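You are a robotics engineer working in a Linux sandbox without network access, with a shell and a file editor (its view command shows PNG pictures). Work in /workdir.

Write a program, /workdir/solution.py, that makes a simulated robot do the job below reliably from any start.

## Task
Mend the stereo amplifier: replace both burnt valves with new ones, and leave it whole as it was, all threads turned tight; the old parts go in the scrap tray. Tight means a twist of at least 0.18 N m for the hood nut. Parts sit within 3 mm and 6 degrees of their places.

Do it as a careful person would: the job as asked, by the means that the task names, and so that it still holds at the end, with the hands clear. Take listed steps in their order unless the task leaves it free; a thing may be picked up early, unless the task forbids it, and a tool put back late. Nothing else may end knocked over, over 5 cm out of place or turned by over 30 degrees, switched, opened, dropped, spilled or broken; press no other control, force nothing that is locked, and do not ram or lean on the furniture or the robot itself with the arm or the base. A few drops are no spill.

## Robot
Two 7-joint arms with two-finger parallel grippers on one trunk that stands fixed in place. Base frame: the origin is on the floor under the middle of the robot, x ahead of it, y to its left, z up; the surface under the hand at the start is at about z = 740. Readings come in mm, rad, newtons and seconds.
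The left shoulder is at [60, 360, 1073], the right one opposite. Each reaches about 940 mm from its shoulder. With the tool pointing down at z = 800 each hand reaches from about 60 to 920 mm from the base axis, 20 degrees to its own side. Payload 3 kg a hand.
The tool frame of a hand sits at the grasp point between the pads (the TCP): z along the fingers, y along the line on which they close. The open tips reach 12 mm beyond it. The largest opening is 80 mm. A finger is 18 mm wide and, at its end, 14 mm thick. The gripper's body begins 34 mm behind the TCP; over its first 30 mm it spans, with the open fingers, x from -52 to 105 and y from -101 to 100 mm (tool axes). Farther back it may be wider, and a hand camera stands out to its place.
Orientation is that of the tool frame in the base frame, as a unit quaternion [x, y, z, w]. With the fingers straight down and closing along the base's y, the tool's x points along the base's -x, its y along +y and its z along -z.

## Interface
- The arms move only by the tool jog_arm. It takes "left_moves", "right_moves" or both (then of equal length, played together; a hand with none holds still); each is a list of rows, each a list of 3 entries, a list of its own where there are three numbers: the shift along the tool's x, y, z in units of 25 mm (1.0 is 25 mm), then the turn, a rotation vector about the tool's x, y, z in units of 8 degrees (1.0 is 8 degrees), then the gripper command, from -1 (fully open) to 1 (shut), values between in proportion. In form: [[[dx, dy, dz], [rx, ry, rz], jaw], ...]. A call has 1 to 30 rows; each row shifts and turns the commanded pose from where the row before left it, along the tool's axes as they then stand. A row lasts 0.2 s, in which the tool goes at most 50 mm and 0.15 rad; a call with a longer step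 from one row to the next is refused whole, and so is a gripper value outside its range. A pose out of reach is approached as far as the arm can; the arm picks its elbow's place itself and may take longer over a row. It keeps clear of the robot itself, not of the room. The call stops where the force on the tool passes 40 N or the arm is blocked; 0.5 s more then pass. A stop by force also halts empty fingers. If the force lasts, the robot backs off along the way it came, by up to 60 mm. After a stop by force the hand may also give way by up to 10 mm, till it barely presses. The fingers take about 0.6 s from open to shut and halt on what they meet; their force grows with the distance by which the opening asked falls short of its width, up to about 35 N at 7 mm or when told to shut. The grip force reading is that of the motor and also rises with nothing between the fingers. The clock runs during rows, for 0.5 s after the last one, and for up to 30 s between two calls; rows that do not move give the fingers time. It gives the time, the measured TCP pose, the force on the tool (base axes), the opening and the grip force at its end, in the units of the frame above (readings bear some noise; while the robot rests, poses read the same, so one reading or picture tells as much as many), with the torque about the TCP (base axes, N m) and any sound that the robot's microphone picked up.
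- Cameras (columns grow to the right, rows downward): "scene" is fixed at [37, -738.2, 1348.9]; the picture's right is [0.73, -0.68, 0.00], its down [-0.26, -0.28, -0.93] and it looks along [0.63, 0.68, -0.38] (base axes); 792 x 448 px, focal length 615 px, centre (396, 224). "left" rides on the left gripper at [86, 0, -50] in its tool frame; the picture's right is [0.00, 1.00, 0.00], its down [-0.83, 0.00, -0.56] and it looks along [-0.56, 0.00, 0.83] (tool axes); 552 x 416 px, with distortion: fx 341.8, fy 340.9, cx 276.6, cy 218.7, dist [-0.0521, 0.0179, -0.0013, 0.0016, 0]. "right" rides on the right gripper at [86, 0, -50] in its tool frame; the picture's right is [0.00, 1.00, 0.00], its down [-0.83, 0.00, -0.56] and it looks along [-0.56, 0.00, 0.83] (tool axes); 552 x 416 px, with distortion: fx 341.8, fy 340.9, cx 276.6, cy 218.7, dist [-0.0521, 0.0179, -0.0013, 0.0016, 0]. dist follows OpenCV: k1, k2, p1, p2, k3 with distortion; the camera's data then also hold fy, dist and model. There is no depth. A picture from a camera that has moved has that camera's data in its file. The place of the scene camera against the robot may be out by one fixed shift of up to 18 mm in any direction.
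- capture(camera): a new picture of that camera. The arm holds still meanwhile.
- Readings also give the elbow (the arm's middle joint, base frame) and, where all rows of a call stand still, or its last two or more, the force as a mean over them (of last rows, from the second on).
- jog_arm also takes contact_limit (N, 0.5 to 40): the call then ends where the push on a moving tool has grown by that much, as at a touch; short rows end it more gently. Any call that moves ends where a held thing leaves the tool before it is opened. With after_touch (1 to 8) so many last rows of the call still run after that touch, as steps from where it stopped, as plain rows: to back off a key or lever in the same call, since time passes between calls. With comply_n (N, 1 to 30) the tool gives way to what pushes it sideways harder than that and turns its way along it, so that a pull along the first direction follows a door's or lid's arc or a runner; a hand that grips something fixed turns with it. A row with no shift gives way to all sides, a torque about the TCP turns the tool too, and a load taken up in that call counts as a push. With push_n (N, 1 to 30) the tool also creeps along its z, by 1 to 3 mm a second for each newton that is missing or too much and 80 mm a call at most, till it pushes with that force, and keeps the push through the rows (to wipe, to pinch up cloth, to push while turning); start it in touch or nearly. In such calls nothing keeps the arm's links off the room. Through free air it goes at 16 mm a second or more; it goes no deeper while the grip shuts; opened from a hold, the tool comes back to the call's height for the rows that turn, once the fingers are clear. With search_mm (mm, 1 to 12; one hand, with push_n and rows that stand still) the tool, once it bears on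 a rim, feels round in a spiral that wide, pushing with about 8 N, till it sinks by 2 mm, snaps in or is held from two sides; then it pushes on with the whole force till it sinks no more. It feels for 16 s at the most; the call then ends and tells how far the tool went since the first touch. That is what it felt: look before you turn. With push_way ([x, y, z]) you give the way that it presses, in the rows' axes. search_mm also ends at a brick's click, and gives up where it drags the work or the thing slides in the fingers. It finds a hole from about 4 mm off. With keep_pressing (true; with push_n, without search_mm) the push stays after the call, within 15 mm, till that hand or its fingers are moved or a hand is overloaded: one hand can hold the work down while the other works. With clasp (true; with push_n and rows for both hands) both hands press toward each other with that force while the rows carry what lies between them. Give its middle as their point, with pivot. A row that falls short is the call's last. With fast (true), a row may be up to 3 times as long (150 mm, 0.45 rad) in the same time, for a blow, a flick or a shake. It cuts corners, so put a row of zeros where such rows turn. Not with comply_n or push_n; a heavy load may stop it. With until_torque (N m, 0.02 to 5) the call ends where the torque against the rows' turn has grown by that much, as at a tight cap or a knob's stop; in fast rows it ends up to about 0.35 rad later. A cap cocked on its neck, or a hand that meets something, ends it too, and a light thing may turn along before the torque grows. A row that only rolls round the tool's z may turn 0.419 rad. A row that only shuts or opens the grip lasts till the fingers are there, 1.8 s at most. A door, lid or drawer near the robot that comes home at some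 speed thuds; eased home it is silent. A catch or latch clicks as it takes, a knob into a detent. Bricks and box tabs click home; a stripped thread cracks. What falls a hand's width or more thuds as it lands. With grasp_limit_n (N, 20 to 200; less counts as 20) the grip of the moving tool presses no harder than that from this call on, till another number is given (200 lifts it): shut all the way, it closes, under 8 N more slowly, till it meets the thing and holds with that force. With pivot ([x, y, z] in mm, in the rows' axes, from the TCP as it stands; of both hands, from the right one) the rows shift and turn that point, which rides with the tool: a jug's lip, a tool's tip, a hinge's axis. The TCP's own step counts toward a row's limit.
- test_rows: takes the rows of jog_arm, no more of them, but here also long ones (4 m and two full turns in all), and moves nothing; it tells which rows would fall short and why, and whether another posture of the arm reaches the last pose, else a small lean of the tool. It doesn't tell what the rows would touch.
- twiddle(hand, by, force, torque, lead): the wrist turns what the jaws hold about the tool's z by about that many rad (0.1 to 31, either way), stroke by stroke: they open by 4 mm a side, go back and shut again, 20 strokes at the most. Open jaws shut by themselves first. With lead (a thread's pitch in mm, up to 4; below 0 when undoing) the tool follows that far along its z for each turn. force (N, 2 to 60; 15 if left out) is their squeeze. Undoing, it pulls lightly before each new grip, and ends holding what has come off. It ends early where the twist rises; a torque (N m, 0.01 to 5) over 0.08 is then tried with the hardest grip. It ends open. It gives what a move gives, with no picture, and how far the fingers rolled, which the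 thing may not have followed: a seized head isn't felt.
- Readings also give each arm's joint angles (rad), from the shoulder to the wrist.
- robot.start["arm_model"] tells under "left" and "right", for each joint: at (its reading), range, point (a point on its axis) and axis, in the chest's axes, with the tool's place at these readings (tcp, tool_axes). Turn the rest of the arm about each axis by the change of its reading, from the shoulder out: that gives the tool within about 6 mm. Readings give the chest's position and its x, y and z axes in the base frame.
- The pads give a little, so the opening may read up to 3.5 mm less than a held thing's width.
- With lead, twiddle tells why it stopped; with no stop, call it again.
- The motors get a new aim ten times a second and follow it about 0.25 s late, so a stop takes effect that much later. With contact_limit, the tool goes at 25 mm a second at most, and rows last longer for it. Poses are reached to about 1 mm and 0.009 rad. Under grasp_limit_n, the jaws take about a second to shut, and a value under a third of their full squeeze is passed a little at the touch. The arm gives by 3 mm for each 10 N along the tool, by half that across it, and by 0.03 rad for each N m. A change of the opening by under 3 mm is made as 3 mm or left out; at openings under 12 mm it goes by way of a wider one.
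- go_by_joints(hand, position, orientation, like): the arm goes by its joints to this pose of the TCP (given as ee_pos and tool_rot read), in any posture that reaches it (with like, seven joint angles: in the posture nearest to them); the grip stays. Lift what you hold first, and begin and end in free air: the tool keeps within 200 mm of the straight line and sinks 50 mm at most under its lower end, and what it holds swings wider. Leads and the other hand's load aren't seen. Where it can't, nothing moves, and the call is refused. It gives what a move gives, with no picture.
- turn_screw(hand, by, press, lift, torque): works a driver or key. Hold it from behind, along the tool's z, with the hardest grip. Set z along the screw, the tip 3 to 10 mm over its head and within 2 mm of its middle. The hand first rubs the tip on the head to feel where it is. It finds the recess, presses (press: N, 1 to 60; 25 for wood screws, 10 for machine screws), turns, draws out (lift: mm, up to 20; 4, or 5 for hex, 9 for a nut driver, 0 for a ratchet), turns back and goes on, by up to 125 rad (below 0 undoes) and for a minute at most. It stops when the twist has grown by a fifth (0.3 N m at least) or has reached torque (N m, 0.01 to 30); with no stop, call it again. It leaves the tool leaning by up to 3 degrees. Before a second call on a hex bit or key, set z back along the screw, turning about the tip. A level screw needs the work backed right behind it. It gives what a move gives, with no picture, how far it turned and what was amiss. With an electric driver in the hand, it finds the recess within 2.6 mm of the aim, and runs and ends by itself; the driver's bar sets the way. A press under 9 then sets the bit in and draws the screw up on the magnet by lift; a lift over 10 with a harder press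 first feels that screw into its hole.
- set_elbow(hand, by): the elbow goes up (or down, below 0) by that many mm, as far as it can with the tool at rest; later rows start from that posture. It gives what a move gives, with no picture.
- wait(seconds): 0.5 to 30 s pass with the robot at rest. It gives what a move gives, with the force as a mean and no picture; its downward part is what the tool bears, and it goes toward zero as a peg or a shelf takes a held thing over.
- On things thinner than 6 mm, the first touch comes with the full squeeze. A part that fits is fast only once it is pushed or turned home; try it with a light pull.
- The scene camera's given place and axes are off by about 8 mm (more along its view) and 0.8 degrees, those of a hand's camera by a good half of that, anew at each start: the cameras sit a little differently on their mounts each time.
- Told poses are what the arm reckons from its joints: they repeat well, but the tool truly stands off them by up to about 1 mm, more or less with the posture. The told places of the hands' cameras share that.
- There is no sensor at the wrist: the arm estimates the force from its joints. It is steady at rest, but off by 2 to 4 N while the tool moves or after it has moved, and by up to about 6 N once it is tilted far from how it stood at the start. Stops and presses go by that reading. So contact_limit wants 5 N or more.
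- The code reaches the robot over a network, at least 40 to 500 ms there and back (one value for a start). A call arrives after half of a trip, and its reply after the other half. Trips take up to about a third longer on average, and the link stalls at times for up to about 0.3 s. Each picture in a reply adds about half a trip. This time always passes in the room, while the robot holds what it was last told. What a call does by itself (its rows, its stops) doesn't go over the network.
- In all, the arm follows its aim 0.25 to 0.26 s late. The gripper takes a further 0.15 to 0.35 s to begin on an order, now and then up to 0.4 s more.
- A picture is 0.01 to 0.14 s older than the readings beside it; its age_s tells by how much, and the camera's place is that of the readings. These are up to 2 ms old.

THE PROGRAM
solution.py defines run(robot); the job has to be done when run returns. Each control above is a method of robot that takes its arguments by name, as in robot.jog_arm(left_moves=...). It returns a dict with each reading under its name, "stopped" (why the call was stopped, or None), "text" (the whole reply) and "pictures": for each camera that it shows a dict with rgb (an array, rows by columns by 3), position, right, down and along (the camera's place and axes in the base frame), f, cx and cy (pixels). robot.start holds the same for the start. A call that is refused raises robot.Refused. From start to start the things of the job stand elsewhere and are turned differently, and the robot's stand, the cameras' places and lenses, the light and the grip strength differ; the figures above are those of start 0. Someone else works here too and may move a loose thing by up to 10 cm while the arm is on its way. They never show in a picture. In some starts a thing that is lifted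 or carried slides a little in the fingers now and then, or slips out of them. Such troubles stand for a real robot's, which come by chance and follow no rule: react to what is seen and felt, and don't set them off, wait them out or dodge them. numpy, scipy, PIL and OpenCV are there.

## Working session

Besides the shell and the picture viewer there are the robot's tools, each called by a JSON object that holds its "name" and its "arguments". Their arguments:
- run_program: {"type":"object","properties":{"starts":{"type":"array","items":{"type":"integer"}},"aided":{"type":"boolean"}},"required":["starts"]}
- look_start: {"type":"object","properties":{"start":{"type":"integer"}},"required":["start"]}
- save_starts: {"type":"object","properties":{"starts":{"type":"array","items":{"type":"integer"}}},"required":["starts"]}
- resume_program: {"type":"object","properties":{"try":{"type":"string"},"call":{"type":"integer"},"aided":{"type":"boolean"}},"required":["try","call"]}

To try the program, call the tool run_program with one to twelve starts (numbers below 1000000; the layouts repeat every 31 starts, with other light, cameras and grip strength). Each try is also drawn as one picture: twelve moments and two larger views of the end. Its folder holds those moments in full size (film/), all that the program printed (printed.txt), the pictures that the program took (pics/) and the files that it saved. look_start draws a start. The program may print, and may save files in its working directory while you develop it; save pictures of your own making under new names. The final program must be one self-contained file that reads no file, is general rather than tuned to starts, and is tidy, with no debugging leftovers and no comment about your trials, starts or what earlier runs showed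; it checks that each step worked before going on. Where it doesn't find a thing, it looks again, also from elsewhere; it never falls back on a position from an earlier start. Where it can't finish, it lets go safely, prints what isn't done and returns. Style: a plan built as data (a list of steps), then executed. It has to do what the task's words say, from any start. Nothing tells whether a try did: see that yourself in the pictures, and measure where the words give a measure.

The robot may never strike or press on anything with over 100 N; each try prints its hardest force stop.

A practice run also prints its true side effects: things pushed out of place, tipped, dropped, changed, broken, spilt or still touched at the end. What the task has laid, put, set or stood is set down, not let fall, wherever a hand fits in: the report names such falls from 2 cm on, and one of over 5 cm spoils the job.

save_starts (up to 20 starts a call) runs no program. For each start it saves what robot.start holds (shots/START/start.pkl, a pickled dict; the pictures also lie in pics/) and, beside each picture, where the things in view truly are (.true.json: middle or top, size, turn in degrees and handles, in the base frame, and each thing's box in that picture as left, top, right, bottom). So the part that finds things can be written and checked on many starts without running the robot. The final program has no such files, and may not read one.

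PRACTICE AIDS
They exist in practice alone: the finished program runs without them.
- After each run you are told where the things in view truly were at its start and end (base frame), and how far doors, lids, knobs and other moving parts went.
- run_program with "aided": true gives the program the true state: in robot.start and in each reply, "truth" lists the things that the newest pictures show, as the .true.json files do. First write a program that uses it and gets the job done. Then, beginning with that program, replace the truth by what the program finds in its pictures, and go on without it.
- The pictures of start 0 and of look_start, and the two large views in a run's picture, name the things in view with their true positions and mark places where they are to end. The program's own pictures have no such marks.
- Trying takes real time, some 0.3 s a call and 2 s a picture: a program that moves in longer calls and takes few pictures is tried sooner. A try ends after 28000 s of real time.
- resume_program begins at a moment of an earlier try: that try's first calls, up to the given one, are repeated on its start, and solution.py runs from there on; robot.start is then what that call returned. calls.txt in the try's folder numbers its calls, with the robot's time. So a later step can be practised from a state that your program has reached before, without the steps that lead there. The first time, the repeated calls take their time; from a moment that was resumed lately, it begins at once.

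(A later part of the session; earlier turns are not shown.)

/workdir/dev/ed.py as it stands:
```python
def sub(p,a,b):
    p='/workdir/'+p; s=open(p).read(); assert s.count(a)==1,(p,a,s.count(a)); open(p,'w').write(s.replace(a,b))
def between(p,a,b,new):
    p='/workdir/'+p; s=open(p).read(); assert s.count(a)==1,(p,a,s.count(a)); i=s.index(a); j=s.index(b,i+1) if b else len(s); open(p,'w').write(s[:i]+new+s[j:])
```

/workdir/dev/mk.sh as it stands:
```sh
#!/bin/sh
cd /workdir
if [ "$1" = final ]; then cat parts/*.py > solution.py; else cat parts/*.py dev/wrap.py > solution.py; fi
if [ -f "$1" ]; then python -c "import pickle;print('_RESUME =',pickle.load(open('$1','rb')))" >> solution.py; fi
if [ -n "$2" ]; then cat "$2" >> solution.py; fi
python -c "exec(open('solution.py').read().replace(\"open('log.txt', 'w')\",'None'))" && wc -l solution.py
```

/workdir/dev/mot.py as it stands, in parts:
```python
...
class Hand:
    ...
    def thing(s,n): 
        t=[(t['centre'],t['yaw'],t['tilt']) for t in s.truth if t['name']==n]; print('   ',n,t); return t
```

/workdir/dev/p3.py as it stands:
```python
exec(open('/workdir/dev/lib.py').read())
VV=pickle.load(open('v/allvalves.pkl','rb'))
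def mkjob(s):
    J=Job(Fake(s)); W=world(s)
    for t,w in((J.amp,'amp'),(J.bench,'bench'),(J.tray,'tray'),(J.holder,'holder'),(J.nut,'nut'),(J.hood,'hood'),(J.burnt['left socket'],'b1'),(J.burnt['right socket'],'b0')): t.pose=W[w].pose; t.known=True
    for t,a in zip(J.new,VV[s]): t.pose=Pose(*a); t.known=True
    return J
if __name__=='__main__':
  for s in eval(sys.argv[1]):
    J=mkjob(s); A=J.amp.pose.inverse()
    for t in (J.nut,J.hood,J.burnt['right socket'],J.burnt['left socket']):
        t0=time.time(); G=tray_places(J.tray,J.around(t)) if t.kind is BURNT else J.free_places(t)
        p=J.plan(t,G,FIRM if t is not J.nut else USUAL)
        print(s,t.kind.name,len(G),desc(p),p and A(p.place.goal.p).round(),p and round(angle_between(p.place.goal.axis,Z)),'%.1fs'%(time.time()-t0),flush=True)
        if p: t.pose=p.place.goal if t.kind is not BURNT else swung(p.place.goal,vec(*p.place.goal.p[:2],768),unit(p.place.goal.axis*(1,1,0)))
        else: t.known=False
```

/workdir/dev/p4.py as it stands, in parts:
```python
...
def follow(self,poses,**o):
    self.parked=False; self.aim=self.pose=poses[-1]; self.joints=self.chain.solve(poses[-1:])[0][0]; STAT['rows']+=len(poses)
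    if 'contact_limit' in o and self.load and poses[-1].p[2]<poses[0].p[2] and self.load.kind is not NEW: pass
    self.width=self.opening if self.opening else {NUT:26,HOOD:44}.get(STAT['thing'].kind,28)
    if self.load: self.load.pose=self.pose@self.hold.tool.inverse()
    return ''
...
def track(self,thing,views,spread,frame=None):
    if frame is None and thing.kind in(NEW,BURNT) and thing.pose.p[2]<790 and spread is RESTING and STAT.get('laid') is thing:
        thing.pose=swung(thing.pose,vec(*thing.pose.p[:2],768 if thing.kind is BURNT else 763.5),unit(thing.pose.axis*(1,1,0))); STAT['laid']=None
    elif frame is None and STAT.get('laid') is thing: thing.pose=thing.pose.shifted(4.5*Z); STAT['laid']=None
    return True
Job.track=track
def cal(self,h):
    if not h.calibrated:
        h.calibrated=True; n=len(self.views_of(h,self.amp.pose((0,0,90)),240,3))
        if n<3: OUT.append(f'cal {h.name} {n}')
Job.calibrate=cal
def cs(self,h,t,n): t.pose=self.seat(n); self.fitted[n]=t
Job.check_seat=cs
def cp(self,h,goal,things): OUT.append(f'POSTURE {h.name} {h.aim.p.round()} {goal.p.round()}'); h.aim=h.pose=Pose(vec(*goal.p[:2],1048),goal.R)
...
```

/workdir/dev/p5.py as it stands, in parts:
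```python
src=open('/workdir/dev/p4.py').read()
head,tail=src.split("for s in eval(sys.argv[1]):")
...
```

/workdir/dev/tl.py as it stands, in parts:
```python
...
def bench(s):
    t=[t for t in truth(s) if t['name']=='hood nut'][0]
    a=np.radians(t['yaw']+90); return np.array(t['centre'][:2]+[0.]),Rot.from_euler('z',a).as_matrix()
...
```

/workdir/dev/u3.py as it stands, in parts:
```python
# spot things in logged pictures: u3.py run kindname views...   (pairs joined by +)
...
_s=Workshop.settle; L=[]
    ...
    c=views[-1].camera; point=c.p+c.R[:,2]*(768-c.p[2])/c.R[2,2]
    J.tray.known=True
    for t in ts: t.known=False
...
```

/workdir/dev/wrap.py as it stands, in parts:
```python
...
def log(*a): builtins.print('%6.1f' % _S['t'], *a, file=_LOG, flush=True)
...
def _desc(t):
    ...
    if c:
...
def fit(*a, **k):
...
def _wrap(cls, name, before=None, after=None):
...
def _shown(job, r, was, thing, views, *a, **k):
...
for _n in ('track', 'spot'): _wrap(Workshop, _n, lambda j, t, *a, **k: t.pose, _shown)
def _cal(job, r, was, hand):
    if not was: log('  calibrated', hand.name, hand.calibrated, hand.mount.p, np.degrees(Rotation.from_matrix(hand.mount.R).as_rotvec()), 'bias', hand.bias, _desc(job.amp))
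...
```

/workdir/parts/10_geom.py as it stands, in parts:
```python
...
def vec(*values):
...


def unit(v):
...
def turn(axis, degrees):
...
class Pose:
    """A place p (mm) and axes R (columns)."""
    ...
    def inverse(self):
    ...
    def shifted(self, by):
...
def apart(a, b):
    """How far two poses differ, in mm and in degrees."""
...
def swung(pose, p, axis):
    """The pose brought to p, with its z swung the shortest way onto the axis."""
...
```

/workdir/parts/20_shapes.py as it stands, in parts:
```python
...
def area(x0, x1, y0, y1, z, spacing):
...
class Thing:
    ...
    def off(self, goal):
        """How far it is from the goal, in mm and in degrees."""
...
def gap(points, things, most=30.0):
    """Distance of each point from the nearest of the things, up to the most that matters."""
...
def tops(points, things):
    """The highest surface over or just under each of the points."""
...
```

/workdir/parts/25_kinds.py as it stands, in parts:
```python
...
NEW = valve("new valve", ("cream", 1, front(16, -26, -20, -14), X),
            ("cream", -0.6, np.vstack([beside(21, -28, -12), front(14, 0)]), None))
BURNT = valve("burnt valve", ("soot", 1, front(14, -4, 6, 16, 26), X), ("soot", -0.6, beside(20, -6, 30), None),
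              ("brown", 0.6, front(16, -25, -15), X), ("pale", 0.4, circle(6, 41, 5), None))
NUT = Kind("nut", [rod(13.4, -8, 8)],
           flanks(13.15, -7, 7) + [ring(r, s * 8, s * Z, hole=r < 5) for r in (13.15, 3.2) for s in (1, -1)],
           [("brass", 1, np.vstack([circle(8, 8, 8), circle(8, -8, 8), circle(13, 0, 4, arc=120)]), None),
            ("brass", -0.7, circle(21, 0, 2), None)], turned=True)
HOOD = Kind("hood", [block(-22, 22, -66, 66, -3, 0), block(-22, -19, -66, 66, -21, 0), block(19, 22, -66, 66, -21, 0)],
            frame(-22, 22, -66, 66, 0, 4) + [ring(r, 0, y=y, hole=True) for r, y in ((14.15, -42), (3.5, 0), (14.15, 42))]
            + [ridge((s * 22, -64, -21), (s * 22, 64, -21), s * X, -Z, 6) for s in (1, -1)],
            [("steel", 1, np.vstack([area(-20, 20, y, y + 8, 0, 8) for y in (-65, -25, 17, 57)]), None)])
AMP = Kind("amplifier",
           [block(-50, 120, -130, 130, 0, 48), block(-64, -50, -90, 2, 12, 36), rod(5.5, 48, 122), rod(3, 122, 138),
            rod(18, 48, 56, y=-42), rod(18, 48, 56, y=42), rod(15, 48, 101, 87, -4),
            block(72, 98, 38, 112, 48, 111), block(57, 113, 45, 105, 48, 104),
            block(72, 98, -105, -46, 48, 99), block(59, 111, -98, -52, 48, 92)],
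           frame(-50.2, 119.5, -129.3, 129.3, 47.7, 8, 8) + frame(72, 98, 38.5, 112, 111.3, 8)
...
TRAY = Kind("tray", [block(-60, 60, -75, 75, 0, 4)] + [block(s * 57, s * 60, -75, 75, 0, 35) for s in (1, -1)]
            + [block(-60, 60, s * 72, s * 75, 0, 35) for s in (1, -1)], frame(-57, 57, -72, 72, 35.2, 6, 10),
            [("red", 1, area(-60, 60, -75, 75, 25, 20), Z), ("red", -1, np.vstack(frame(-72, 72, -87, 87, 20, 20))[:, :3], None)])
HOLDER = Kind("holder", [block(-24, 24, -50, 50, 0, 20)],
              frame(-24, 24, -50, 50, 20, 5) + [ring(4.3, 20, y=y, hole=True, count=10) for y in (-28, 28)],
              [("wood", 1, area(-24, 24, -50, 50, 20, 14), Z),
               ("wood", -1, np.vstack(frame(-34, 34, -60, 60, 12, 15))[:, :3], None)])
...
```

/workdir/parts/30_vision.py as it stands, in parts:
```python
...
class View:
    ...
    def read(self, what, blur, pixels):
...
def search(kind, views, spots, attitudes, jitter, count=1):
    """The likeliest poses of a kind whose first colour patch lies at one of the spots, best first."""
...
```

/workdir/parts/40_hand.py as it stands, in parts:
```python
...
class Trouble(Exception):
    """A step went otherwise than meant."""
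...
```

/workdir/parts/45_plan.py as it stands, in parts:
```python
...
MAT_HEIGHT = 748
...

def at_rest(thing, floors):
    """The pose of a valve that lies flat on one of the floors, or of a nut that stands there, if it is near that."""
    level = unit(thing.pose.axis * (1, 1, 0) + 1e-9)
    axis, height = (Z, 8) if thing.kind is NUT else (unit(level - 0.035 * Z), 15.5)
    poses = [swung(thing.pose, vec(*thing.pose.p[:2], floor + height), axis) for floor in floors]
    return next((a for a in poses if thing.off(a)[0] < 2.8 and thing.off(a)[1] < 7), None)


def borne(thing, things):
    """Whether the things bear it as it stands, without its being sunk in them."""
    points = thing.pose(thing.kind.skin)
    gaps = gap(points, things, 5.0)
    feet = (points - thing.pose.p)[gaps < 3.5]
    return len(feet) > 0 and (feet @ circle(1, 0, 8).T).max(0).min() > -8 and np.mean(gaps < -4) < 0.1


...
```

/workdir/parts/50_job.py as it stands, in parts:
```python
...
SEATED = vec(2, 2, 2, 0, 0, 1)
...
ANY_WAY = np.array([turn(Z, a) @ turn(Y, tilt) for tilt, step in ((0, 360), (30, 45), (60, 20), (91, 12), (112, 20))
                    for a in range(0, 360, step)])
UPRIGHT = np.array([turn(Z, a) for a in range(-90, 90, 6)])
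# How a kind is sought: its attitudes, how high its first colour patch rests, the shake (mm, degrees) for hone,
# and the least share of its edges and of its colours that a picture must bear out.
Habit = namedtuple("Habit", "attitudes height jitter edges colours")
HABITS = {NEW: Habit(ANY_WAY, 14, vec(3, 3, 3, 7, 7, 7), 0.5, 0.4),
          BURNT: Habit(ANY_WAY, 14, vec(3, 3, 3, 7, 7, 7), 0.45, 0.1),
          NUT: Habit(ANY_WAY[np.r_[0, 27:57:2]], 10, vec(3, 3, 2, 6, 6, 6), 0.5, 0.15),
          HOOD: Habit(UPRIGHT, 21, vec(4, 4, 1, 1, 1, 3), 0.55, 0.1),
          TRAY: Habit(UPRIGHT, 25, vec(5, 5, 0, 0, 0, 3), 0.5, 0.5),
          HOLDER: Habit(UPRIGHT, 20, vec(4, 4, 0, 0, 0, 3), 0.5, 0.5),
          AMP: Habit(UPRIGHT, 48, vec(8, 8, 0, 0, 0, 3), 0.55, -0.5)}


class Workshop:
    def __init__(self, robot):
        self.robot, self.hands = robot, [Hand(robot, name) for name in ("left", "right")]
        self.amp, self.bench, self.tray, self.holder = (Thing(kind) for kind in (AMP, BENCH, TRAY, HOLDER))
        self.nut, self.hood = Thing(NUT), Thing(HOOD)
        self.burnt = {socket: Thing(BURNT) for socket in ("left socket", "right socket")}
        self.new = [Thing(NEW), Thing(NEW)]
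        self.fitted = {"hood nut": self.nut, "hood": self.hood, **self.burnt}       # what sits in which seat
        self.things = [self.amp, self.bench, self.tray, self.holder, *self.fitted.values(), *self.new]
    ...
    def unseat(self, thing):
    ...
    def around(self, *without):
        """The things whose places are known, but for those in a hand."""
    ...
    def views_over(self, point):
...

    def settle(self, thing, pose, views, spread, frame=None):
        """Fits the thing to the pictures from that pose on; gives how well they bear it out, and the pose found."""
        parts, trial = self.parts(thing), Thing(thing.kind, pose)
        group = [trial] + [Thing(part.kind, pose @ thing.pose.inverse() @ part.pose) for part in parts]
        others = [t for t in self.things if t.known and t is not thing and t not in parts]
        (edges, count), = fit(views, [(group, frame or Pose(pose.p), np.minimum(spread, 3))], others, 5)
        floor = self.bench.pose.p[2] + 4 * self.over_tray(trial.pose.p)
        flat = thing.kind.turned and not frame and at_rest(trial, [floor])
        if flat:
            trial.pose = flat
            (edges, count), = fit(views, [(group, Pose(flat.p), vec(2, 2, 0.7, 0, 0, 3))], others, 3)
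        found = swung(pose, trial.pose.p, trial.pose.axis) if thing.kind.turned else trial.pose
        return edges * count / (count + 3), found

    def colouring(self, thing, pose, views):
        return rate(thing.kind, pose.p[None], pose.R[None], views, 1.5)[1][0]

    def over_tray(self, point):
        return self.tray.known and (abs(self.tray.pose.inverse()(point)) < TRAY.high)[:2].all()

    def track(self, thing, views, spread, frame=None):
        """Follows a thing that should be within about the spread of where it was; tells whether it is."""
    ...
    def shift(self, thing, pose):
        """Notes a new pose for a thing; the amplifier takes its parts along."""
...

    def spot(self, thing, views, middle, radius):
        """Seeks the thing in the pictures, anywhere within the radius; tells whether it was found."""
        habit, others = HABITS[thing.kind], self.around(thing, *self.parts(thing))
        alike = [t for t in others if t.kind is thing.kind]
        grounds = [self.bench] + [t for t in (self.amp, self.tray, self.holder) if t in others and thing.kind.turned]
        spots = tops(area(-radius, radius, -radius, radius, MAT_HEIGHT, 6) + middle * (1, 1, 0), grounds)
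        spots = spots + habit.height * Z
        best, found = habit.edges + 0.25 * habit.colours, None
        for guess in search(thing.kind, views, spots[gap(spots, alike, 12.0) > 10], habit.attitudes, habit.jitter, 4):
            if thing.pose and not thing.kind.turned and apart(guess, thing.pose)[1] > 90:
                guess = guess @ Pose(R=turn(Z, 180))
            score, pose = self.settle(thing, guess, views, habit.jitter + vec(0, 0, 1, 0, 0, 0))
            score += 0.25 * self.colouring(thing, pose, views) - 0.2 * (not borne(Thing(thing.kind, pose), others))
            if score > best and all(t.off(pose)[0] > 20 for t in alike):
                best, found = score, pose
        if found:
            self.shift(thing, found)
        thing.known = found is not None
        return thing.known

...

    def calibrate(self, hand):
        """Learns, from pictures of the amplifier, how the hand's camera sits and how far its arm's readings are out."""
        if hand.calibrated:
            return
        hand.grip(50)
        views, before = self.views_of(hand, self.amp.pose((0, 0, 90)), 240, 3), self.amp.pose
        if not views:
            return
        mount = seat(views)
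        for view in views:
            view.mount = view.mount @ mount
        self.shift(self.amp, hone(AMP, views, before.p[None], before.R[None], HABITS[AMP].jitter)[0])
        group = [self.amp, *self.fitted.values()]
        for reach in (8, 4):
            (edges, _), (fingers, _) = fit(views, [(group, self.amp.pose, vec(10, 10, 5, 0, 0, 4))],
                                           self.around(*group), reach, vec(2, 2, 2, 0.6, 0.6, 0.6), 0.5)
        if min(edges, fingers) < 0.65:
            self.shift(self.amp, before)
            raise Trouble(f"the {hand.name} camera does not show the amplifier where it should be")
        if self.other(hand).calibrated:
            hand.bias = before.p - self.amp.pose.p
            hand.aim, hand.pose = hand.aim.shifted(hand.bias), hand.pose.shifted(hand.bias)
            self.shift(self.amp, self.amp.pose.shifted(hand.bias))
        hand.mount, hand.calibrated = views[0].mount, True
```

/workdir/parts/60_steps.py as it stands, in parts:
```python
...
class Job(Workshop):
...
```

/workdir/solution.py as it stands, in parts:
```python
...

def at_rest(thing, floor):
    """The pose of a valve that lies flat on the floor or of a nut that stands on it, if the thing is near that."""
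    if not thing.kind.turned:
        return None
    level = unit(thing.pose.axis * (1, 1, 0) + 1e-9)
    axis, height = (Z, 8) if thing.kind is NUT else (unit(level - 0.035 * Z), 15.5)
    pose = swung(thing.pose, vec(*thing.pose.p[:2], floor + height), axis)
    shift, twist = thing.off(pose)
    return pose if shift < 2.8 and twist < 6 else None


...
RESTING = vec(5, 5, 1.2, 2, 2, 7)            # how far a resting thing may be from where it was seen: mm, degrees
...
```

```bash
cd /workdir; cat > /tmp/e.py <<'EOF'
exec(open('/workdir/dev/ed.py').read())
between('parts/50_job.py','''    def spot(self''','''    def calibrate(self''','''    def sight(self, thing, views, middle, radius):
        """The likeliest pose of the thing within the radius, after its merit: how well the pictures bear it out."""
        habit, others = HABITS[thing.kind], self.around(thing, *self.parts(thing))
        alike = [t for t in others if t.kind is thing.kind]
        grounds = [self.bench] + [t for t in (self.amp, self.tray, self.holder) if t in others and thing.kind.turned]
        spots = tops(area(-radius, radius, -radius, radius, MAT_HEIGHT, 6) + middle * (1, 1, 0), grounds)
        spots, best = spots + habit.height * Z, (0, None)
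        for guess in search(thing.kind, views, spots[gap(spots, alike, 12.0) > 10], habit.attitudes, habit.jitter, 4):
            if thing.pose and not thing.kind.turned and apart(guess, thing.pose)[1] > 90:
                guess = guess @ Pose(R=turn(Z, 180))
            merit, pose = self.settle(thing, guess, views, habit.jitter + vec(0, 0, 1, 0, 0, 0))
            merit += 0.25 * self.colouring(thing, pose, views) - 0.2 * (not borne(Thing(thing.kind, pose), others))
            if merit > best[0] and all(t.off(pose)[0] > 20 for t in alike):
                best = merit, pose
        return best

    def spot(self, thing, views, middle, radius):
        """Seeks the thing in the pictures, anywhere within the radius; tells whether it plainly shows."""
        merit, pose = self.sight(thing, views, middle, radius)
        thing.known = merit > HABITS[thing.kind].plain
        if thing.known:
            self.shift(thing, pose)
        return thing.known

    def find(self, thing):
        """Looks for a thing where it was last seen, then all over the bench; gives the pictures that show it."""
        if thing in self.fitted.values():
            thing.known = True
            views = self.find(self.amp)
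            if self.track(thing, views, SEATED):
                return views
            self.unseat(thing)
        habit, last = HABITS[thing.kind], (thing.pose or self.bench.pose).p
        points = [self.bench.pose((x, y, 20)) for x in (-70, 140) for y in (-350, -175, 0, 175, 350)]
        best, found, point, checks = habit.plain - 0.15, None, vec(*last[:2], MAT_HEIGHT + 20), 3
        while best < habit.plain and points:
            views = self.views_over(point)
            merit, pose = self.sight(thing, views, point, 170) if views else (0, None)
            if merit > best:
                best, found = merit, (pose, views)
            if merit == best and checks and np.linalg.norm((pose.p - point)[:2]) > 50:
                point, checks = pose.p, checks - 1             # a doubtful sight, off to one side: look straight at it
            else:
                point = points.pop(np.linalg.norm(points - last, axis=1).argmin())
        if not found:
            raise Trouble(f"the {thing.kind.name} is nowhere to be seen")
        self.shift(thing, found[0])
        thing.known = True
        return found[1]

''')
between('parts/50_job.py','''# How a kind is sought''','''class Workshop''','''# How a kind is sought: its attitudes, how high its first colour patch rests, the shake (mm, degrees) for hone,
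# the share of its edges that must show where it is expected, and the merit from which a search is beyond doubt.
Habit = namedtuple("Habit", "attitudes height jitter edges plain")
HABITS = {NEW: Habit(ANY_WAY, 14, vec(3, 3, 3, 7, 7, 7), 0.55, 0.82),
          BURNT: Habit(ANY_WAY, 14, vec(3, 3, 3, 7, 7, 7), 0.5, 0.85),
          NUT: Habit(ANY_WAY[np.r_[0, 27:57:2]], 10, vec(3, 3, 2, 6, 6, 6), 0.5, 0.78),
          HOOD: Habit(UPRIGHT, 21, vec(4, 4, 1, 1, 1, 3), 0.55, 0.85),
          TRAY: Habit(UPRIGHT, 25, vec(5, 5, 0, 0, 0, 3), 0.5, 0.8),
          HOLDER: Habit(UPRIGHT, 20, vec(4, 4, 0, 0, 0, 3), 0.5, 0.8),
          AMP: Habit(UPRIGHT, 48, vec(8, 8, 0, 0, 0, 3), 0.55, 0.7)}


''')
between('parts/50_job.py','''    def settle(self''','''    def colouring(self''','''    def settle(self, thing, pose, views, spread, frame=None):
        """Fits the thing to the pictures from that pose on; gives the share of its edges that show, and its pose."""
        parts = self.parts(thing)
        others = [t for t in self.things if t.known and t is not thing and t not in parts]

        def fitted(start, frame, spread, reach):
            group = [Thing(t.kind, start @ thing.pose.inverse() @ t.pose) for t in parts] + [Thing(thing.kind, start)]
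            (share, count), = fit(views, [(group, frame or Pose(start.p), spread)], others, reach)
            return share * count / (count + 3), group[-1]

        share, trial = fitted(pose, frame, np.minimum(spread, 3), 5)
        if thing.kind.turned and not frame:
            flat = at_rest(trial, self.bench.pose.p[2] + 4 * self.over_tray(trial.pose.p))
            resting = flat and fitted(flat, None, vec(2, 2, 0.7, 0, 0, 3), 4)
            if resting and resting[0] > share - 0.12:
                share, trial = resting
        return share, swung(pose, trial.pose.p, trial.pose.axis) if thing.kind.turned else trial.pose

''')
between('parts/45_plan.py','''def at_rest(''','''def borne(''','''def at_rest(thing, floor):
    """The pose of a valve that lies flat on the floor, or of a nut that stands or lies there, if it is near that."""
    level = unit(thing.pose.axis * (1, 1, 0) + 1e-9)
    ways = [(Z, 8), (level, 13)] if thing.kind is NUT else [(unit(level - 0.035 * Z), 15.5)]
    poses = [swung(thing.pose, vec(*thing.pose.p[:2], floor + height), axis) for axis, height in ways]
    return next((a for a in poses if thing.off(a)[0] < 4 and thing.off(a)[1] < 20), None)


''')
sub('dev/wrap.py','''def _cal(job''','''_wrap(Workshop, 'sight', None, lambda j, r, x, t, *a: log('   sight %.2f' % r[0], _desc(Thing(t.kind, r[1]))))
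_wrap(Workshop, 'find', lambda j, t: log(' FIND', _desc(t)), lambda j, r, x, t: _shown(j, True, None, t, r))
_wrap(Job, 'review', lambda j, p: log(' review', p))
def _cal(job''')
EOF
python /tmp/e.py; export OMP_NUM_THREADS=1; python dev/u3.py 018_start5 burnt 35+36 37+38 40+41; python dev/u3.py 018_start5 nut 26+27 29+30 32+33;  python dev/u3.py 018_start5 new 4+5 9+10; python dev/u3.py 018_start23 new 4+5;  python dev/u3.py 018_start23 tray 4+5 9+10;python dev/u3.py 018_start23 holder 4+5 9+10; python dev/u3.py 018_start23 amp 1+2 4+5 9+10; python dev/u3.py 018_start5 amp 1+2 40+41 29+30
```

```text
35+36 True (array([-1.14,  1.1 ,  0.79]), np.float64(0.0045339652346285675)) 0.58/0.47/1(5,-9) 0.53/0.44/1(2,0) 0.83/0.45/1(2,0) 0.85/0.45/1(2,0) 1.0s
35+36 True (array([-1.01,  1.76,  0.54]), np.float64(0.004533970436682466)) 0.79/0.49/1(2,0) 0.80/0.49/1(2,0) 0.70/0.44/1(12,-30) 0.70/0.49/1(2,0) 0.6s
37+38 False False 0.64/0.50/1(12,-32) 0.62/0.51/0(4,-0) 0.59/0.34/0(22,-65) 0.66/0.48/0(19,-35) 1.0s
37+38 False False 0.70/0.51/1(12,-32) 0.64/0.34/0(21,-67) 0.66/0.33/1(9,-34) 0.62/0.48/1(3,0) 0.6s
40+41 True (array([-1.12,  0.94,  0.39]), np.float64(0.0045339645079707225)) 0.88/0.75/1(2,0) 0.79/0.74/1(1,0) 0.79/0.74/1(1,0) 0.88/0.75/1(2,0) 1.2s
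40+41 True (array([-0.82,  1.07,  0.31]), np.float64(0.004533959907661256)) 0.79/0.74/1(1,0) 0.79/0.74/1(1,0) 0.78/0.74/1(1,0) 0.79/0.74/1(1,0) 0.7s
26+27 True (array([-1.02,  1.4 ,  1.05]), np.float64(0.0)) 0.83/0.15/1(2,0) 0.83/0.15/1(2,0) 0.83/0.15/1(2,0) 0.83/0.15/1(2,0) 0.7s
29+30 False False 0.55/0.49/1(326,61) 0.56/0.42/1(326,62) 0.57/0.40/1(326,117) 0.51/0.50/1(326,114) 0.6s
32+33 True (array([-0.86,  1.41,  0.69]), np.float64(0.0)) 0.82/0.47/1(2,0) 0.82/0.47/1(2,0) 0.81/0.47/1(2,0) 0.82/0.47/1(2,0) 0.6s
4+5 False False 0.0s
9+10 True (array([ 1.02, -0.71,  2.12]), np.float64(0.0)) 0.97/1.00/1(2,0) 0.59/0.98/1(3,0) 0.45/0.67/1(22,0) 0.52/0.64/1(20,0) 1.0sTraceback (most recent call last):
  File "/workdir/dev/u3.py", line 15, in <module>
    L.clear(); t0=time.time(); ok=J.spot(t,views,point,170)
                                  ~~~~~~^^^^^^^^^^^^^^^^^^^
  File "/workdir/parts/50_job.py", line 207, in spot
    merit, pose = self.sight(thing, views, middle, radius)
                  ~~~~~~~~~~^^^^^^^^^^^^^^^^^^^^^^^^^^^^^^
  File "/workdir/parts/50_job.py", line 194, in sight
    spots = tops(area(-radius, radius, -radius, radius, MAT_HEIGHT, 6) + middle * (1, 1, 0), grounds)
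  File "/workdir/parts/20_shapes.py", line 114, in tops
    inside = gap(columns, things, 2.0) < 1
             ~~~^^^^^^^^^^^^^^^^^^^^^^
  File "/workdir/parts/20_shapes.py", line 100, in gap
    local = (points - thing.pose.p) @ thing.pose.R
                      ^^^^^^^^^^^^
AttributeError: 'NoneType' object has no attribute 'p'
Traceback (most recent call last):
  File "/workdir/dev/u3.py", line 15, in <module>
    L.clear(); t0=time.time(); ok=J.spot(t,views,point,170)
                                  ~~~~~~^^^^^^^^^^^^^^^^^^^
  File "/workdir/parts/50_job.py", line 207, in spot
    merit, pose = self.sight(thing, views, middle, radius)
                  ~~~~~~~~~~^^^^^^^^^^^^^^^^^^^^^^^^^^^^^^
  File "/workdir/parts/50_job.py", line 194, in sight
    spots = tops(area(-radius, radius, -radius, radius, MAT_HEIGHT, 6) + middle * (1, 1, 0), grounds)
  File "/workdir/parts/20_shapes.py", line 114, in tops
    inside = gap(columns, things, 2.0) < 1
             ~~~^^^^^^^^^^^^^^^^^^^^^^
  File "/workdir/parts/20_shapes.py", line 100, in gap
    local = (points - thing.pose.p) @ thing.pose.R
                      ^^^^^^^^^^^^
AttributeError: 'NoneType' object has no attribute 'p'
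Traceback (most recent call last):
  File "/workdir/dev/u3.py", line 15, in <module>
    L.clear(); t0=time.time(); ok=J.spot(t,views,point,170)
                                  ~~~~~~^^^^^^^^^^^^^^^^^^^
  File "/workdir/parts/50_job.py", line 207, in spot
    merit, pose = self.sight(thing, views, middle, radius)
                  ~~~~~~~~~~^^^^^^^^^^^^^^^^^^^^^^^^^^^^^^
  File "/workdir/parts/50_job.py", line 199, in sight
    merit, pose = self.settle(thing, guess, views, habit.jitter + vec(0, 0, 1, 0, 0, 0))
                  ~~~~~~~~~~~^^^^^^^^^^^^^^^^^^^^^^^^^^^^^^^^^^^^^^^^^^^^^^^^^^^^^^^^^^^
  File "/workdir/dev/u3.py", line 5, in st
    r=_s(self,thing,pose,views,*a,**k); e=err(Thing(thing.kind,r[1]),views[-1])
  File "/workdir/parts/50_job.py", line 154, in settle
    share, trial = fitted(pose, frame, np.minimum(spread, 3), 5)
                   ~~~~~~^^^^^^^^^^^^^^^^^^^^^^^^^^^^^^^^^^^^^^^
  File "/workdir/parts/50_job.py", line 151, in fitted
    (share, count), = fit(views, [(group, frame or Pose(start.p), spread)], others, reach)
                      ~~~^^^^^^^^^^^^^^^^^^^^^^^^^^^^^^^^^^^^^^^^^^^^^^^^^^^^^^^^^^^^^^^^^
  File "/workdir/parts/30_vision.py", line 132, in fit
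    parts = [(g, outline(t, view, everything)) for g, group in enumerate(groups) for t in group[0]]
                 ~~~~~~~^^^^^^^^^^^^^^^^^^^^^
  File "/workdir/parts/30_vision.py", line 114, in outline
    seen[seen] = ~view.hidden(points[seen], others)
                  ~~~~~~~~~~~^^^^^^^^^^^^^^^^^^^^^^
  File "/workdir/parts/30_vision.py", line 78, in hidden
    return (gap(points[:, None] + steps * (way / length)[:, None], things, 1.0) < -0.3).any(1)
            ~~~^^^^^^^^^^^^^^^^^^^^^^^^^^^^^^^^^^^^^^^^^^^^^^^^^^^^^^^^^^^^^^^^
  File "/workdir/parts/20_shapes.py", line 100, in gap
    local = (points - thing.pose.p) @ thing.pose.R
                      ^^^^^^^^^^^^
AttributeError: 'NoneType' object has no attribute 'p'
Traceback (most recent call last):
  File "/workdir/dev/u3.py", line 15, in <module>
    L.clear(); t0=time.time(); ok=J.spot(t,views,point,170)
                                  ~~~~~~^^^^^^^^^^^^^^^^^^^
  File "/workdir/parts/50_job.py", line 207, in spot
    merit, pose = self.sight(thing, views, middle, radius)
                  ~~~~~~~~~~^^^^^^^^^^^^^^^^^^^^^^^^^^^^^^
  File "/workdir/parts/50_job.py", line 199, in sight
    merit, pose = self.settle(thing, guess, views, habit.jitter + vec(0, 0, 1, 0, 0, 0))
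                  ~~~~~~~~~~~^^^^^^^^^^^^^^^^^^^^^^^^^^^^^^^^^^^^^^^^^^^^^^^^^^^^^^^^^^^
  File "/workdir/dev/u3.py", line 5, in st
    r=_s(self,thing,pose,views,*a,**k); e=err(Thing(thing.kind,r[1]),views[-1])
  File "/workdir/parts/50_job.py", line 154, in settle
    share, trial = fitted(pose, frame, np.minimum(spread, 3), 5)
                   ~~~~~~^^^^^^^^^^^^^^^^^^^^^^^^^^^^^^^^^^^^^^^
  File "/workdir/parts/50_job.py", line 151, in fitted
    (share, count), = fit(views, [(group, frame or Pose(start.p), spread)], others, reach)
                      ~~~^^^^^^^^^^^^^^^^^^^^^^^^^^^^^^^^^^^^^^^^^^^^^^^^^^^^^^^^^^^^^^^^^
  File "/workdir/parts/30_vision.py", line 132, in fit
    parts = [(g, outline(t, view, everything)) for g, group in enumerate(groups) for t in group[0]]
                 ~~~~~~~^^^^^^^^^^^^^^^^^^^^^
  File "/workdir/parts/30_vision.py", line 114, in outline
    seen[seen] = ~view.hidden(points[seen], others)
                  ~~~~~~~~~~~^^^^^^^^^^^^^^^^^^^^^^
  File "/workdir/parts/30_vision.py", line 78, in hidden
    return (gap(points[:, None] + steps * (way / length)[:, None], things, 1.0) < -0.3).any(1)
            ~~~^^^^^^^^^^^^^^^^^^^^^^^^^^^^^^^^^^^^^^^^^^^^^^^^^^^^^^^^^^^^^^^^
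  File "/workdir/parts/20_shapes.py", line 100, in gap
    local = (points - thing.pose.p) @ thing.pose.R
                      ^^^^^^^^^^^^
AttributeError: 'NoneType' object has no attribute 'p'
Traceback (most recent call last):
  File "/workdir/dev/u3.py", line 15, in <module>
    L.clear(); t0=time.time(); ok=J.spot(t,views,point,170)
                                  ~~~~~~^^^^^^^^^^^^^^^^^^^
  File "/workdir/parts/50_job.py", line 207, in spot
    merit, pose = self.sight(thing, views, middle, radius)
                  ~~~~~~~~~~^^^^^^^^^^^^^^^^^^^^^^^^^^^^^^
  File "/workdir/parts/50_job.py", line 199, in sight
    merit, pose = self.settle(thing, guess, views, habit.jitter + vec(0, 0, 1, 0, 0, 0))
                  ~~~~~~~~~~~^^^^^^^^^^^^^^^^^^^^^^^^^^^^^^^^^^^^^^^^^^^^^^^^^^^^^^^^^^^
  File "/workdir/dev/u3.py", line 5, in st
    r=_s(self,thing,pose,views,*a,**k); e=err(Thing(thing.kind,r[1]),views[-1])
  File "/workdir/parts/50_job.py", line 154, in settle
    share, trial = fitted(pose, frame, np.minimum(spread, 3), 5)
                   ~~~~~~^^^^^^^^^^^^^^^^^^^^^^^^^^^^^^^^^^^^^^^
  File "/workdir/parts/50_job.py", line 151, in fitted
    (share, count), = fit(views, [(group, frame or Pose(start.p), spread)], others, reach)
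                      ~~~^^^^^^^^^^^^^^^^^^^^^^^^^^^^^^^^^^^^^^^^^^^^^^^^^^^^^^^^^^^^^^^^^
  File "/workdir/parts/30_vision.py", line 132, in fit
    parts = [(g, outline(t, view, everything)) for g, group in enumerate(groups) for t in group[0]]
                 ~~~~~~~^^^^^^^^^^^^^^^^^^^^^
  File "/workdir/parts/30_vision.py", line 114, in outline
    seen[seen] = ~view.hidden(points[seen], others)
                  ~~~~~~~~~~~^^^^^^^^^^^^^^^^^^^^^^
  File "/workdir/parts/30_vision.py", line 78, in hidden
    return (gap(points[:, None] + steps * (way / length)[:, None], things, 1.0) < -0.3).any(1)
            ~~~^^^^^^^^^^^^^^^^^^^^^^^^^^^^^^^^^^^^^^^^^^^^^^^^^^^^^^^^^^^^^^^^
  File "/workdir/parts/20_shapes.py", line 100, in gap
    local = (points - thing.pose.p) @ thing.pose.R
                      ^^^^^^^^^^^^
AttributeError: 'NoneType' object has no attribute 'p'
```

```bash
cd /workdir; export OMP_NUM_THREADS=1; sed -i 's/J.tray.known=True/J.tray.known=J.tray.pose is not None/' dev/u3.py; ( python dev/u3.py 018_start5 new 4+5;  python dev/u3.py 018_start23 new 4+5;  python dev/u3.py 018_start23 tray 4+5 9+10;python dev/u3.py 018_start23 holder 4+5 9+10; python dev/u3.py 018_start23 amp 4+5 9+10; python dev/u3.py 018_start5 amp 40+41 29+30 ) 2>&1 | tail -30 | cut -c1-220
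```

```text
4+5 True (array([-1.32,  1.38,  0.53]), np.float64(0.004533980580575303)) 0.78/0.95/1(2,0) 0.73/0.88/1(2,0) 0.73/0.88/1(2,0) 0.78/0.95/1(2,0) 0.9s
4+5 True (array([-0.72,  1.65,  0.75]), np.float64(0.004533994036933109)) 0.73/0.88/1(2,0) 0.73/0.88/1(2,0) 0.73/0.88/1(2,0) 0.65/0.88/1(42,-10) 0.5s
4+5 True (array([ 1.35, -0.66,  0.32]), np.float64(0.004533965813152463)) 0.79/0.91/1(2,0) 0.77/0.86/1(1,0) 0.79/0.91/1(2,0) 0.79/0.91/1(2,0) 1.0s
4+5 True (array([ 0.47, -0.86, -0.07]), np.float64(0.004533955568021497)) 0.77/0.86/1(1,0) 0.77/0.86/1(1,0) 0.77/0.86/1(1,0) 0.77/0.86/1(1,0) 0.6s
4+5 False False 0.0s
9+10 True (array([ 1.02, -0.71,  2.12]), np.float64(0.0)) 0.97/1.00/1(2,0) 0.59/0.98/1(3,0) 0.45/0.67/1(22,0) 0.52/0.64/1(20,0) 1.0s
4+5 True (array([ 0.77, -0.5 , -0.04]), np.float64(0.0)) 0.97/0.89/1(1,0) 0.48/0.71/1(18,0) 0.52/0.65/1(19,0) 0.97/0.89/1(1,0) 0.9s
9+10 False False 0.26/0.69/1(171,99) 0.32/0.62/1(171,99) 0.33/0.62/1(171,99) 0.22/0.62/1(171,99) 0.9s
4+5 False False 0.28/0.82/1(30,0) 0.20/0.80/1(20,0) 0.14/0.58/1(68,0) 0.15/0.63/1(41,0) 1.6s
9+10 False False 0.23/0.73/1(31,0) 0.21/0.69/1(32,0) 0.22/0.53/1(48,0) 0.17/0.52/1(111,0) 1.6s
40+41 False False 0.19/0.36/1(131,0) 0.15/0.52/1(119,0) 0.18/0.36/1(77,0) 0.30/0.28/1(90,0) 1.1s
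29+30 True (array([-1.04,  2.75, -0.07]), np.float64(0.0)) 0.82/0.75/1(3,0) 0.35/0.47/1(12,0) 0.21/0.42/1(91,0) 0.35/0.39/1(14,0) 1.6s
```

```bash
cd /workdir; export OMP_NUM_THREADS=1; cat > /tmp/e.py <<'EOF'
exec(open('/workdir/dev/ed.py').read())
sub('dev/p4.py','Job.track=track\n','''Job.track=track
def review(self,p):
    n=len(self.views_over(p))
    if n<2: OUT.append(f'review {n}')
    for t in self.burnt.values():
        if not t.known: t.known=track(self,t,None,RESTING)
Job.review=review
''')
sub('dev/p4.py',"self.parked=False; self.aim","if 'contact_limit' in o and self.load and len(poses)>8: poses=poses[:-1]\n    self.parked=False; self.aim")
sub('dev/p4.py',"thing.pose.shifted(4.5*Z)","thing.pose.shifted(1.5*Z)")
EOF
python /tmp/e.py; (timeout 560 python dev/p4.py '[0,2,4,8,12,14,16]' > /tmp/a.txt 2>&1 &  timeout 560 python dev/p4.py '[1,3,18,20,26,29,5]' > /tmp/b.txt 2>&1; wait); cat /tmp/a.txt /tmp/b.txt | cut -c1-420
```

```text
0 1173 55s nut:l0/0.1 >[-65, 192]1.7 hoo:l0/1.3 >[-65, 368]3.9 bur:r45/0.5 >[25, -269]2.8 bur:r30/1.1 >[-11, -302]5.2 new:l-90/0.7 >[-65, -160]6.8 new:r45/1.8 new:l90/1.3 >[79, 368]5.0 new:l45/0.9 hoo:l0/0.9 nut:l0/0.1
2 1074 52s nut:r0/0.1 >[159, -192]0.7 hoo:r0/1.3 >[175, -336]3.1 bur:r45/0.6 >[24, -304]2.2 bur:r30/1.7 >[24, -256]3.7 new:l-105/0.4 >[-49, 368]3.3 new:r45/1.1 new:l90/6.6 >[127, 304]9.2 new:l45/1.2 hoo:r0/0.9 nut:r0/0.1
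4 990 73s nut:r0/0.1 >[159, -192]0.7 hoo:r0/1.3 >[175, -336]3.1 bur:r45/0.5 >[24, -304]2.1 bur:r30/1.6 >[21, -244]3.9 new:r55/2.3 new:r-105/3.8 >[-65, 368]6.4 new:l45/1.1 hoo:r0/0.9 nut:r0/0.1
8 964 62s nut:r0/0.1 >[-65, -176]1.8 hoo:r0/1.3 >[143, -336]4.3 bur:r45/0.5 >[21, -316]2.7 bur:r30/1.0 >[15, -244]4.1 new:l30/0.5 new:l90/4.1 >[111, 368]6.5 new:l45/1.3 hoo:r0/1.4 nut:r0/0.1
12 1146 47s nut:r0/0.1 >[159, -240]0.8 hoo:r0/1.3 >[159, -368]3.2 bur:r45/0.5 >[24, -304]2.2 bur:l30/0.7 >[29, -244]3.1 new:l-105/1.4 >[-65, 192]5.4 new:r45/1.0 new:l90/4.6 >[111, 320]6.9 new:l45/1.2 hoo:r0/0.9 nut:r0/0.1
14 959 37s nut:r0/0.1 >[159, -192]0.7 hoo:r0/1.3 >[175, -336]3.1 bur:r45/0.6 >[24, -304]2.2 bur:r30/1.6 >[21, -244]3.8 new:r45/1.3 new:l90/0.4 >[143, 288]2.8 new:l45/1.2 hoo:r0/0.9 nut:r0/0.1
16 1055 54s nut:r0/0.1 >[175, -176]0.7 hoo:r0/1.3 >[175, -320]3.1 bur:r45/0.8 >[24, -304]2.3 bur:r30/1.8 >[24, -256]3.7 new:l45/0.6 new:r-90/3.6 >[143, 208]6.2 new:l45/1.1 hoo:r0/0.9 nut:r0/0.1
1 1021 64s nut:r0/0.1 >[159, -192]0.7 hoo:r0/1.3 >[175, -336]3.1 bur:r45/0.5 >[24, -256]2.2 bur:r30/1.6 >[15, -328]4.4 new:l-105/0.4 >[-65, 368]3.2 new:r45/1.0 new:l45/1.7 hoo:r0/0.9 nut:r0/0.1
3 1027 36s nut:r0/0.1 >[159, -192]0.7 hoo:r0/1.3 >[175, -336]3.1 bur:r45/0.6 >[24, -304]2.2 bur:l30/0.7 >[29, -244]3.1 new:l45/3.2 new:l75/6.7 >[127, 304]9.3 new:l45/1.2 hoo:r0/0.9 nut:r0/0.1
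18 1049 57s nut:r0/0.1 >[175, -176]0.9 hoo:r0/1.3 >[175, -320]3.3 bur:r45/0.8 >[24, -304]2.3 bur:r30/1.9 >[24, -256]3.8 new:r90/0.4 >[-65, 368]3.0 new:r45/0.9 new:r-105/4.1 >[-65, 352]7.1 cal left 2 new:l45/0.9 hoo:r0/1.1 nut:r0/0.3
20 1189 77s nut:r0/0.2 >[-65, -176]1.8 hoo:l0/1.4 >[-65, 368]4.7 bur:r45/0.5 >[25, -269]2.8 bur:r30/1.1 >[61, -302]5.2 new:l-90/0.8 >[-65, 192]5.4 new:r45/1.7 new:l-90/6.3 >[-65, 224]9.4 new:l45/1.4 hoo:l0/0.9 nut:r0/0.1
26 1118 56s nut:l0/0.1 >[79, 368]1.9 hoo:l0/1.3 >[95, 256]6.2 bur:r45/0.5 >[25, -269]2.8 bur:r30/1.1 >[-11, -302]5.2 new:l105/2.3 >[-65, 176]6.3 new:r45/1.3 new:l55/2.2 hoo:l0/1.7 nut:l0/0.1
29 969 35s nut:r0/0.1 >[159, -192]0.7 hoo:r0/1.3 >[175, -336]3.1 bur:r45/0.6 >[24, -304]2.2 bur:r30/1.6 >[21, -244]3.8 new:r45/1.4 new:l90/0.1 >[95, 352]2.3 new:l45/1.2 hoo:r0/0.9 nut:r0/0.1
5 1039 43s nut:r0/0.1 >[159, -192]0.7 hoo:r0/1.3 >[175, -336]3.1 bur:r45/0.6 >[24, -304]2.2 bur:r30/1.6 >[21, -244]3.8 new:l75/0.7 >[-65, 272]4.3 new:r45/1.7 new:l45/1.5 hoo:r0/0.9 nut:r0/0.1
```

```bash
cd /workdir; dev/mk.sh
```

```text
1591 solution.py
```

{"name": "run_program", "arguments": {"starts": [2,14], "aided": true}}

```text
start 2: the program ran to its end; ended at 977 s after 334 calls; force stops 0; side effects: none; picture: runs/019_start2/film.png
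truly, at the start (base frame, mm): valve hood middle [554.0, 2.0, 862.0], turned -90.0 degrees; new valve middle [631.0, 259.0, 764.0], turned 92.0 degrees; new valve middle [574.0, 189.0, 764.0], turned 0.0 degrees; hood nut middle [554.0, 2.0, 881.0], turned -90.0 degrees; burnt valve middle [554.0, 44.0, 834.0], turned -90.0 degrees; burnt valve middle [554.0, -40.0, 834.0], turned -90.0 degrees; scrap top [579.0, -278.0, 752.0], turned -90.0 degrees; valve holder middle [569.0, 262.0, 758.0], turned -90.0 degrees; stereo amplifier middle [582.0, 2.0, 817.0], turned -90.0 degrees; scrap tray middle [579.0, -278.0, 765.0], turned -90.0 degrees; kit board middle [609.0, 2.0, 744.0], turned -90.0 degrees
truly, at the end (base frame, mm): valve hood middle [552.0, 1.0, 862.0], turned -89.0 degrees; new valve middle [553.0, -40.0, 834.0], turned -93.0 degrees; new valve middle [551.0, 44.0, 834.0], turned 71.0 degrees; hood nut middle [552.0, 2.0, 881.0], turned 125.0 degrees; burnt valve middle [582.0, -240.0, 768.0], turned -88.0 degrees; burnt valve middle [583.0, -297.0, 768.0], turned 88.0 degrees; scrap top [579.0, -278.0, 752.0], turned -90.0 degrees
[976] The amplifier is mended.
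robot 976 s, real 1357 s, cpu 115 s, 334 calls, 49 looks

start 14: the program ran to its end; ended at 1006 s after 333 calls; force stops 0; side effects: none; picture: runs/019_start14/film.png
truly, at the start (base frame, mm): valve hood middle [604.0, 52.0, 862.0], turned -90.0 degrees; new valve middle [504.0, 289.0, 761.0], turned 138.0 degrees; new valve middle [683.0, 254.0, 763.0], turned 179.0 degrees; hood nut middle [604.0, 52.0, 881.0], turned -90.0 degrees; burnt valve middle [604.0, 94.0, 834.0], turned -90.0 degrees; burnt valve middle [604.0, 10.0, 834.0], turned -90.0 degrees; scrap top [629.0, -228.0, 752.0], turned -90.0 degrees; valve holder middle [619.0, 312.0, 758.0], turned -90.0 degrees; scrap tray middle [629.0, -228.0, 765.0], turned -90.0 degrees; stereo amplifier middle [632.0, 52.0, 817.0], turned -90.0 degrees; kit board middle [659.0, 52.0, 744.0], turned -90.0 degrees
truly, at the end (base frame, mm): valve hood middle [605.0, 52.0, 862.0], turned -91.0 degrees; new valve middle [604.0, 11.0, 834.0], turned -47.0 degrees; new valve middle [605.0, 95.0, 834.0], turned 69.0 degrees; hood nut middle [604.0, 52.0, 881.0], turned -121.0 degrees; burnt valve middle [629.0, -191.0, 768.0], turned 87.0 degrees; burnt valve middle [634.0, -249.0, 768.0], turned 88.0 degrees; scrap top [629.0, -228.0, 752.0], turned -90.0 degrees
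truly, parts that move: teal mailer right front ear turns from 90 (shut) to 0 (open) degrees: -0 at the start, -0 to -0 on the way, -0 at the end; teal mailer front wall turns from 90 (shut) to 0 (open) degrees: 0 at the start, 0 to 0 on the way, 0 at the end
[628] While trying to plug a new valve into the left socket: the left hand did not come free: stopped in row 2 (left hand): the arm was 
[642] While trying to plug a new valve into the left socket: the left hand did not come free: the arm fell short.
[655] While trying to plug a new valve into the left socket: the left hand did not come free: stopped in row 3 (left hand): the arm was 
[758] While trying to screw the hood nut on tight: the fingers did not close on the nut.
[1006] The amplifier is mended.
robot 1006 s, real 1299 s, cpu 82 s, 333 calls, 50 looks
```

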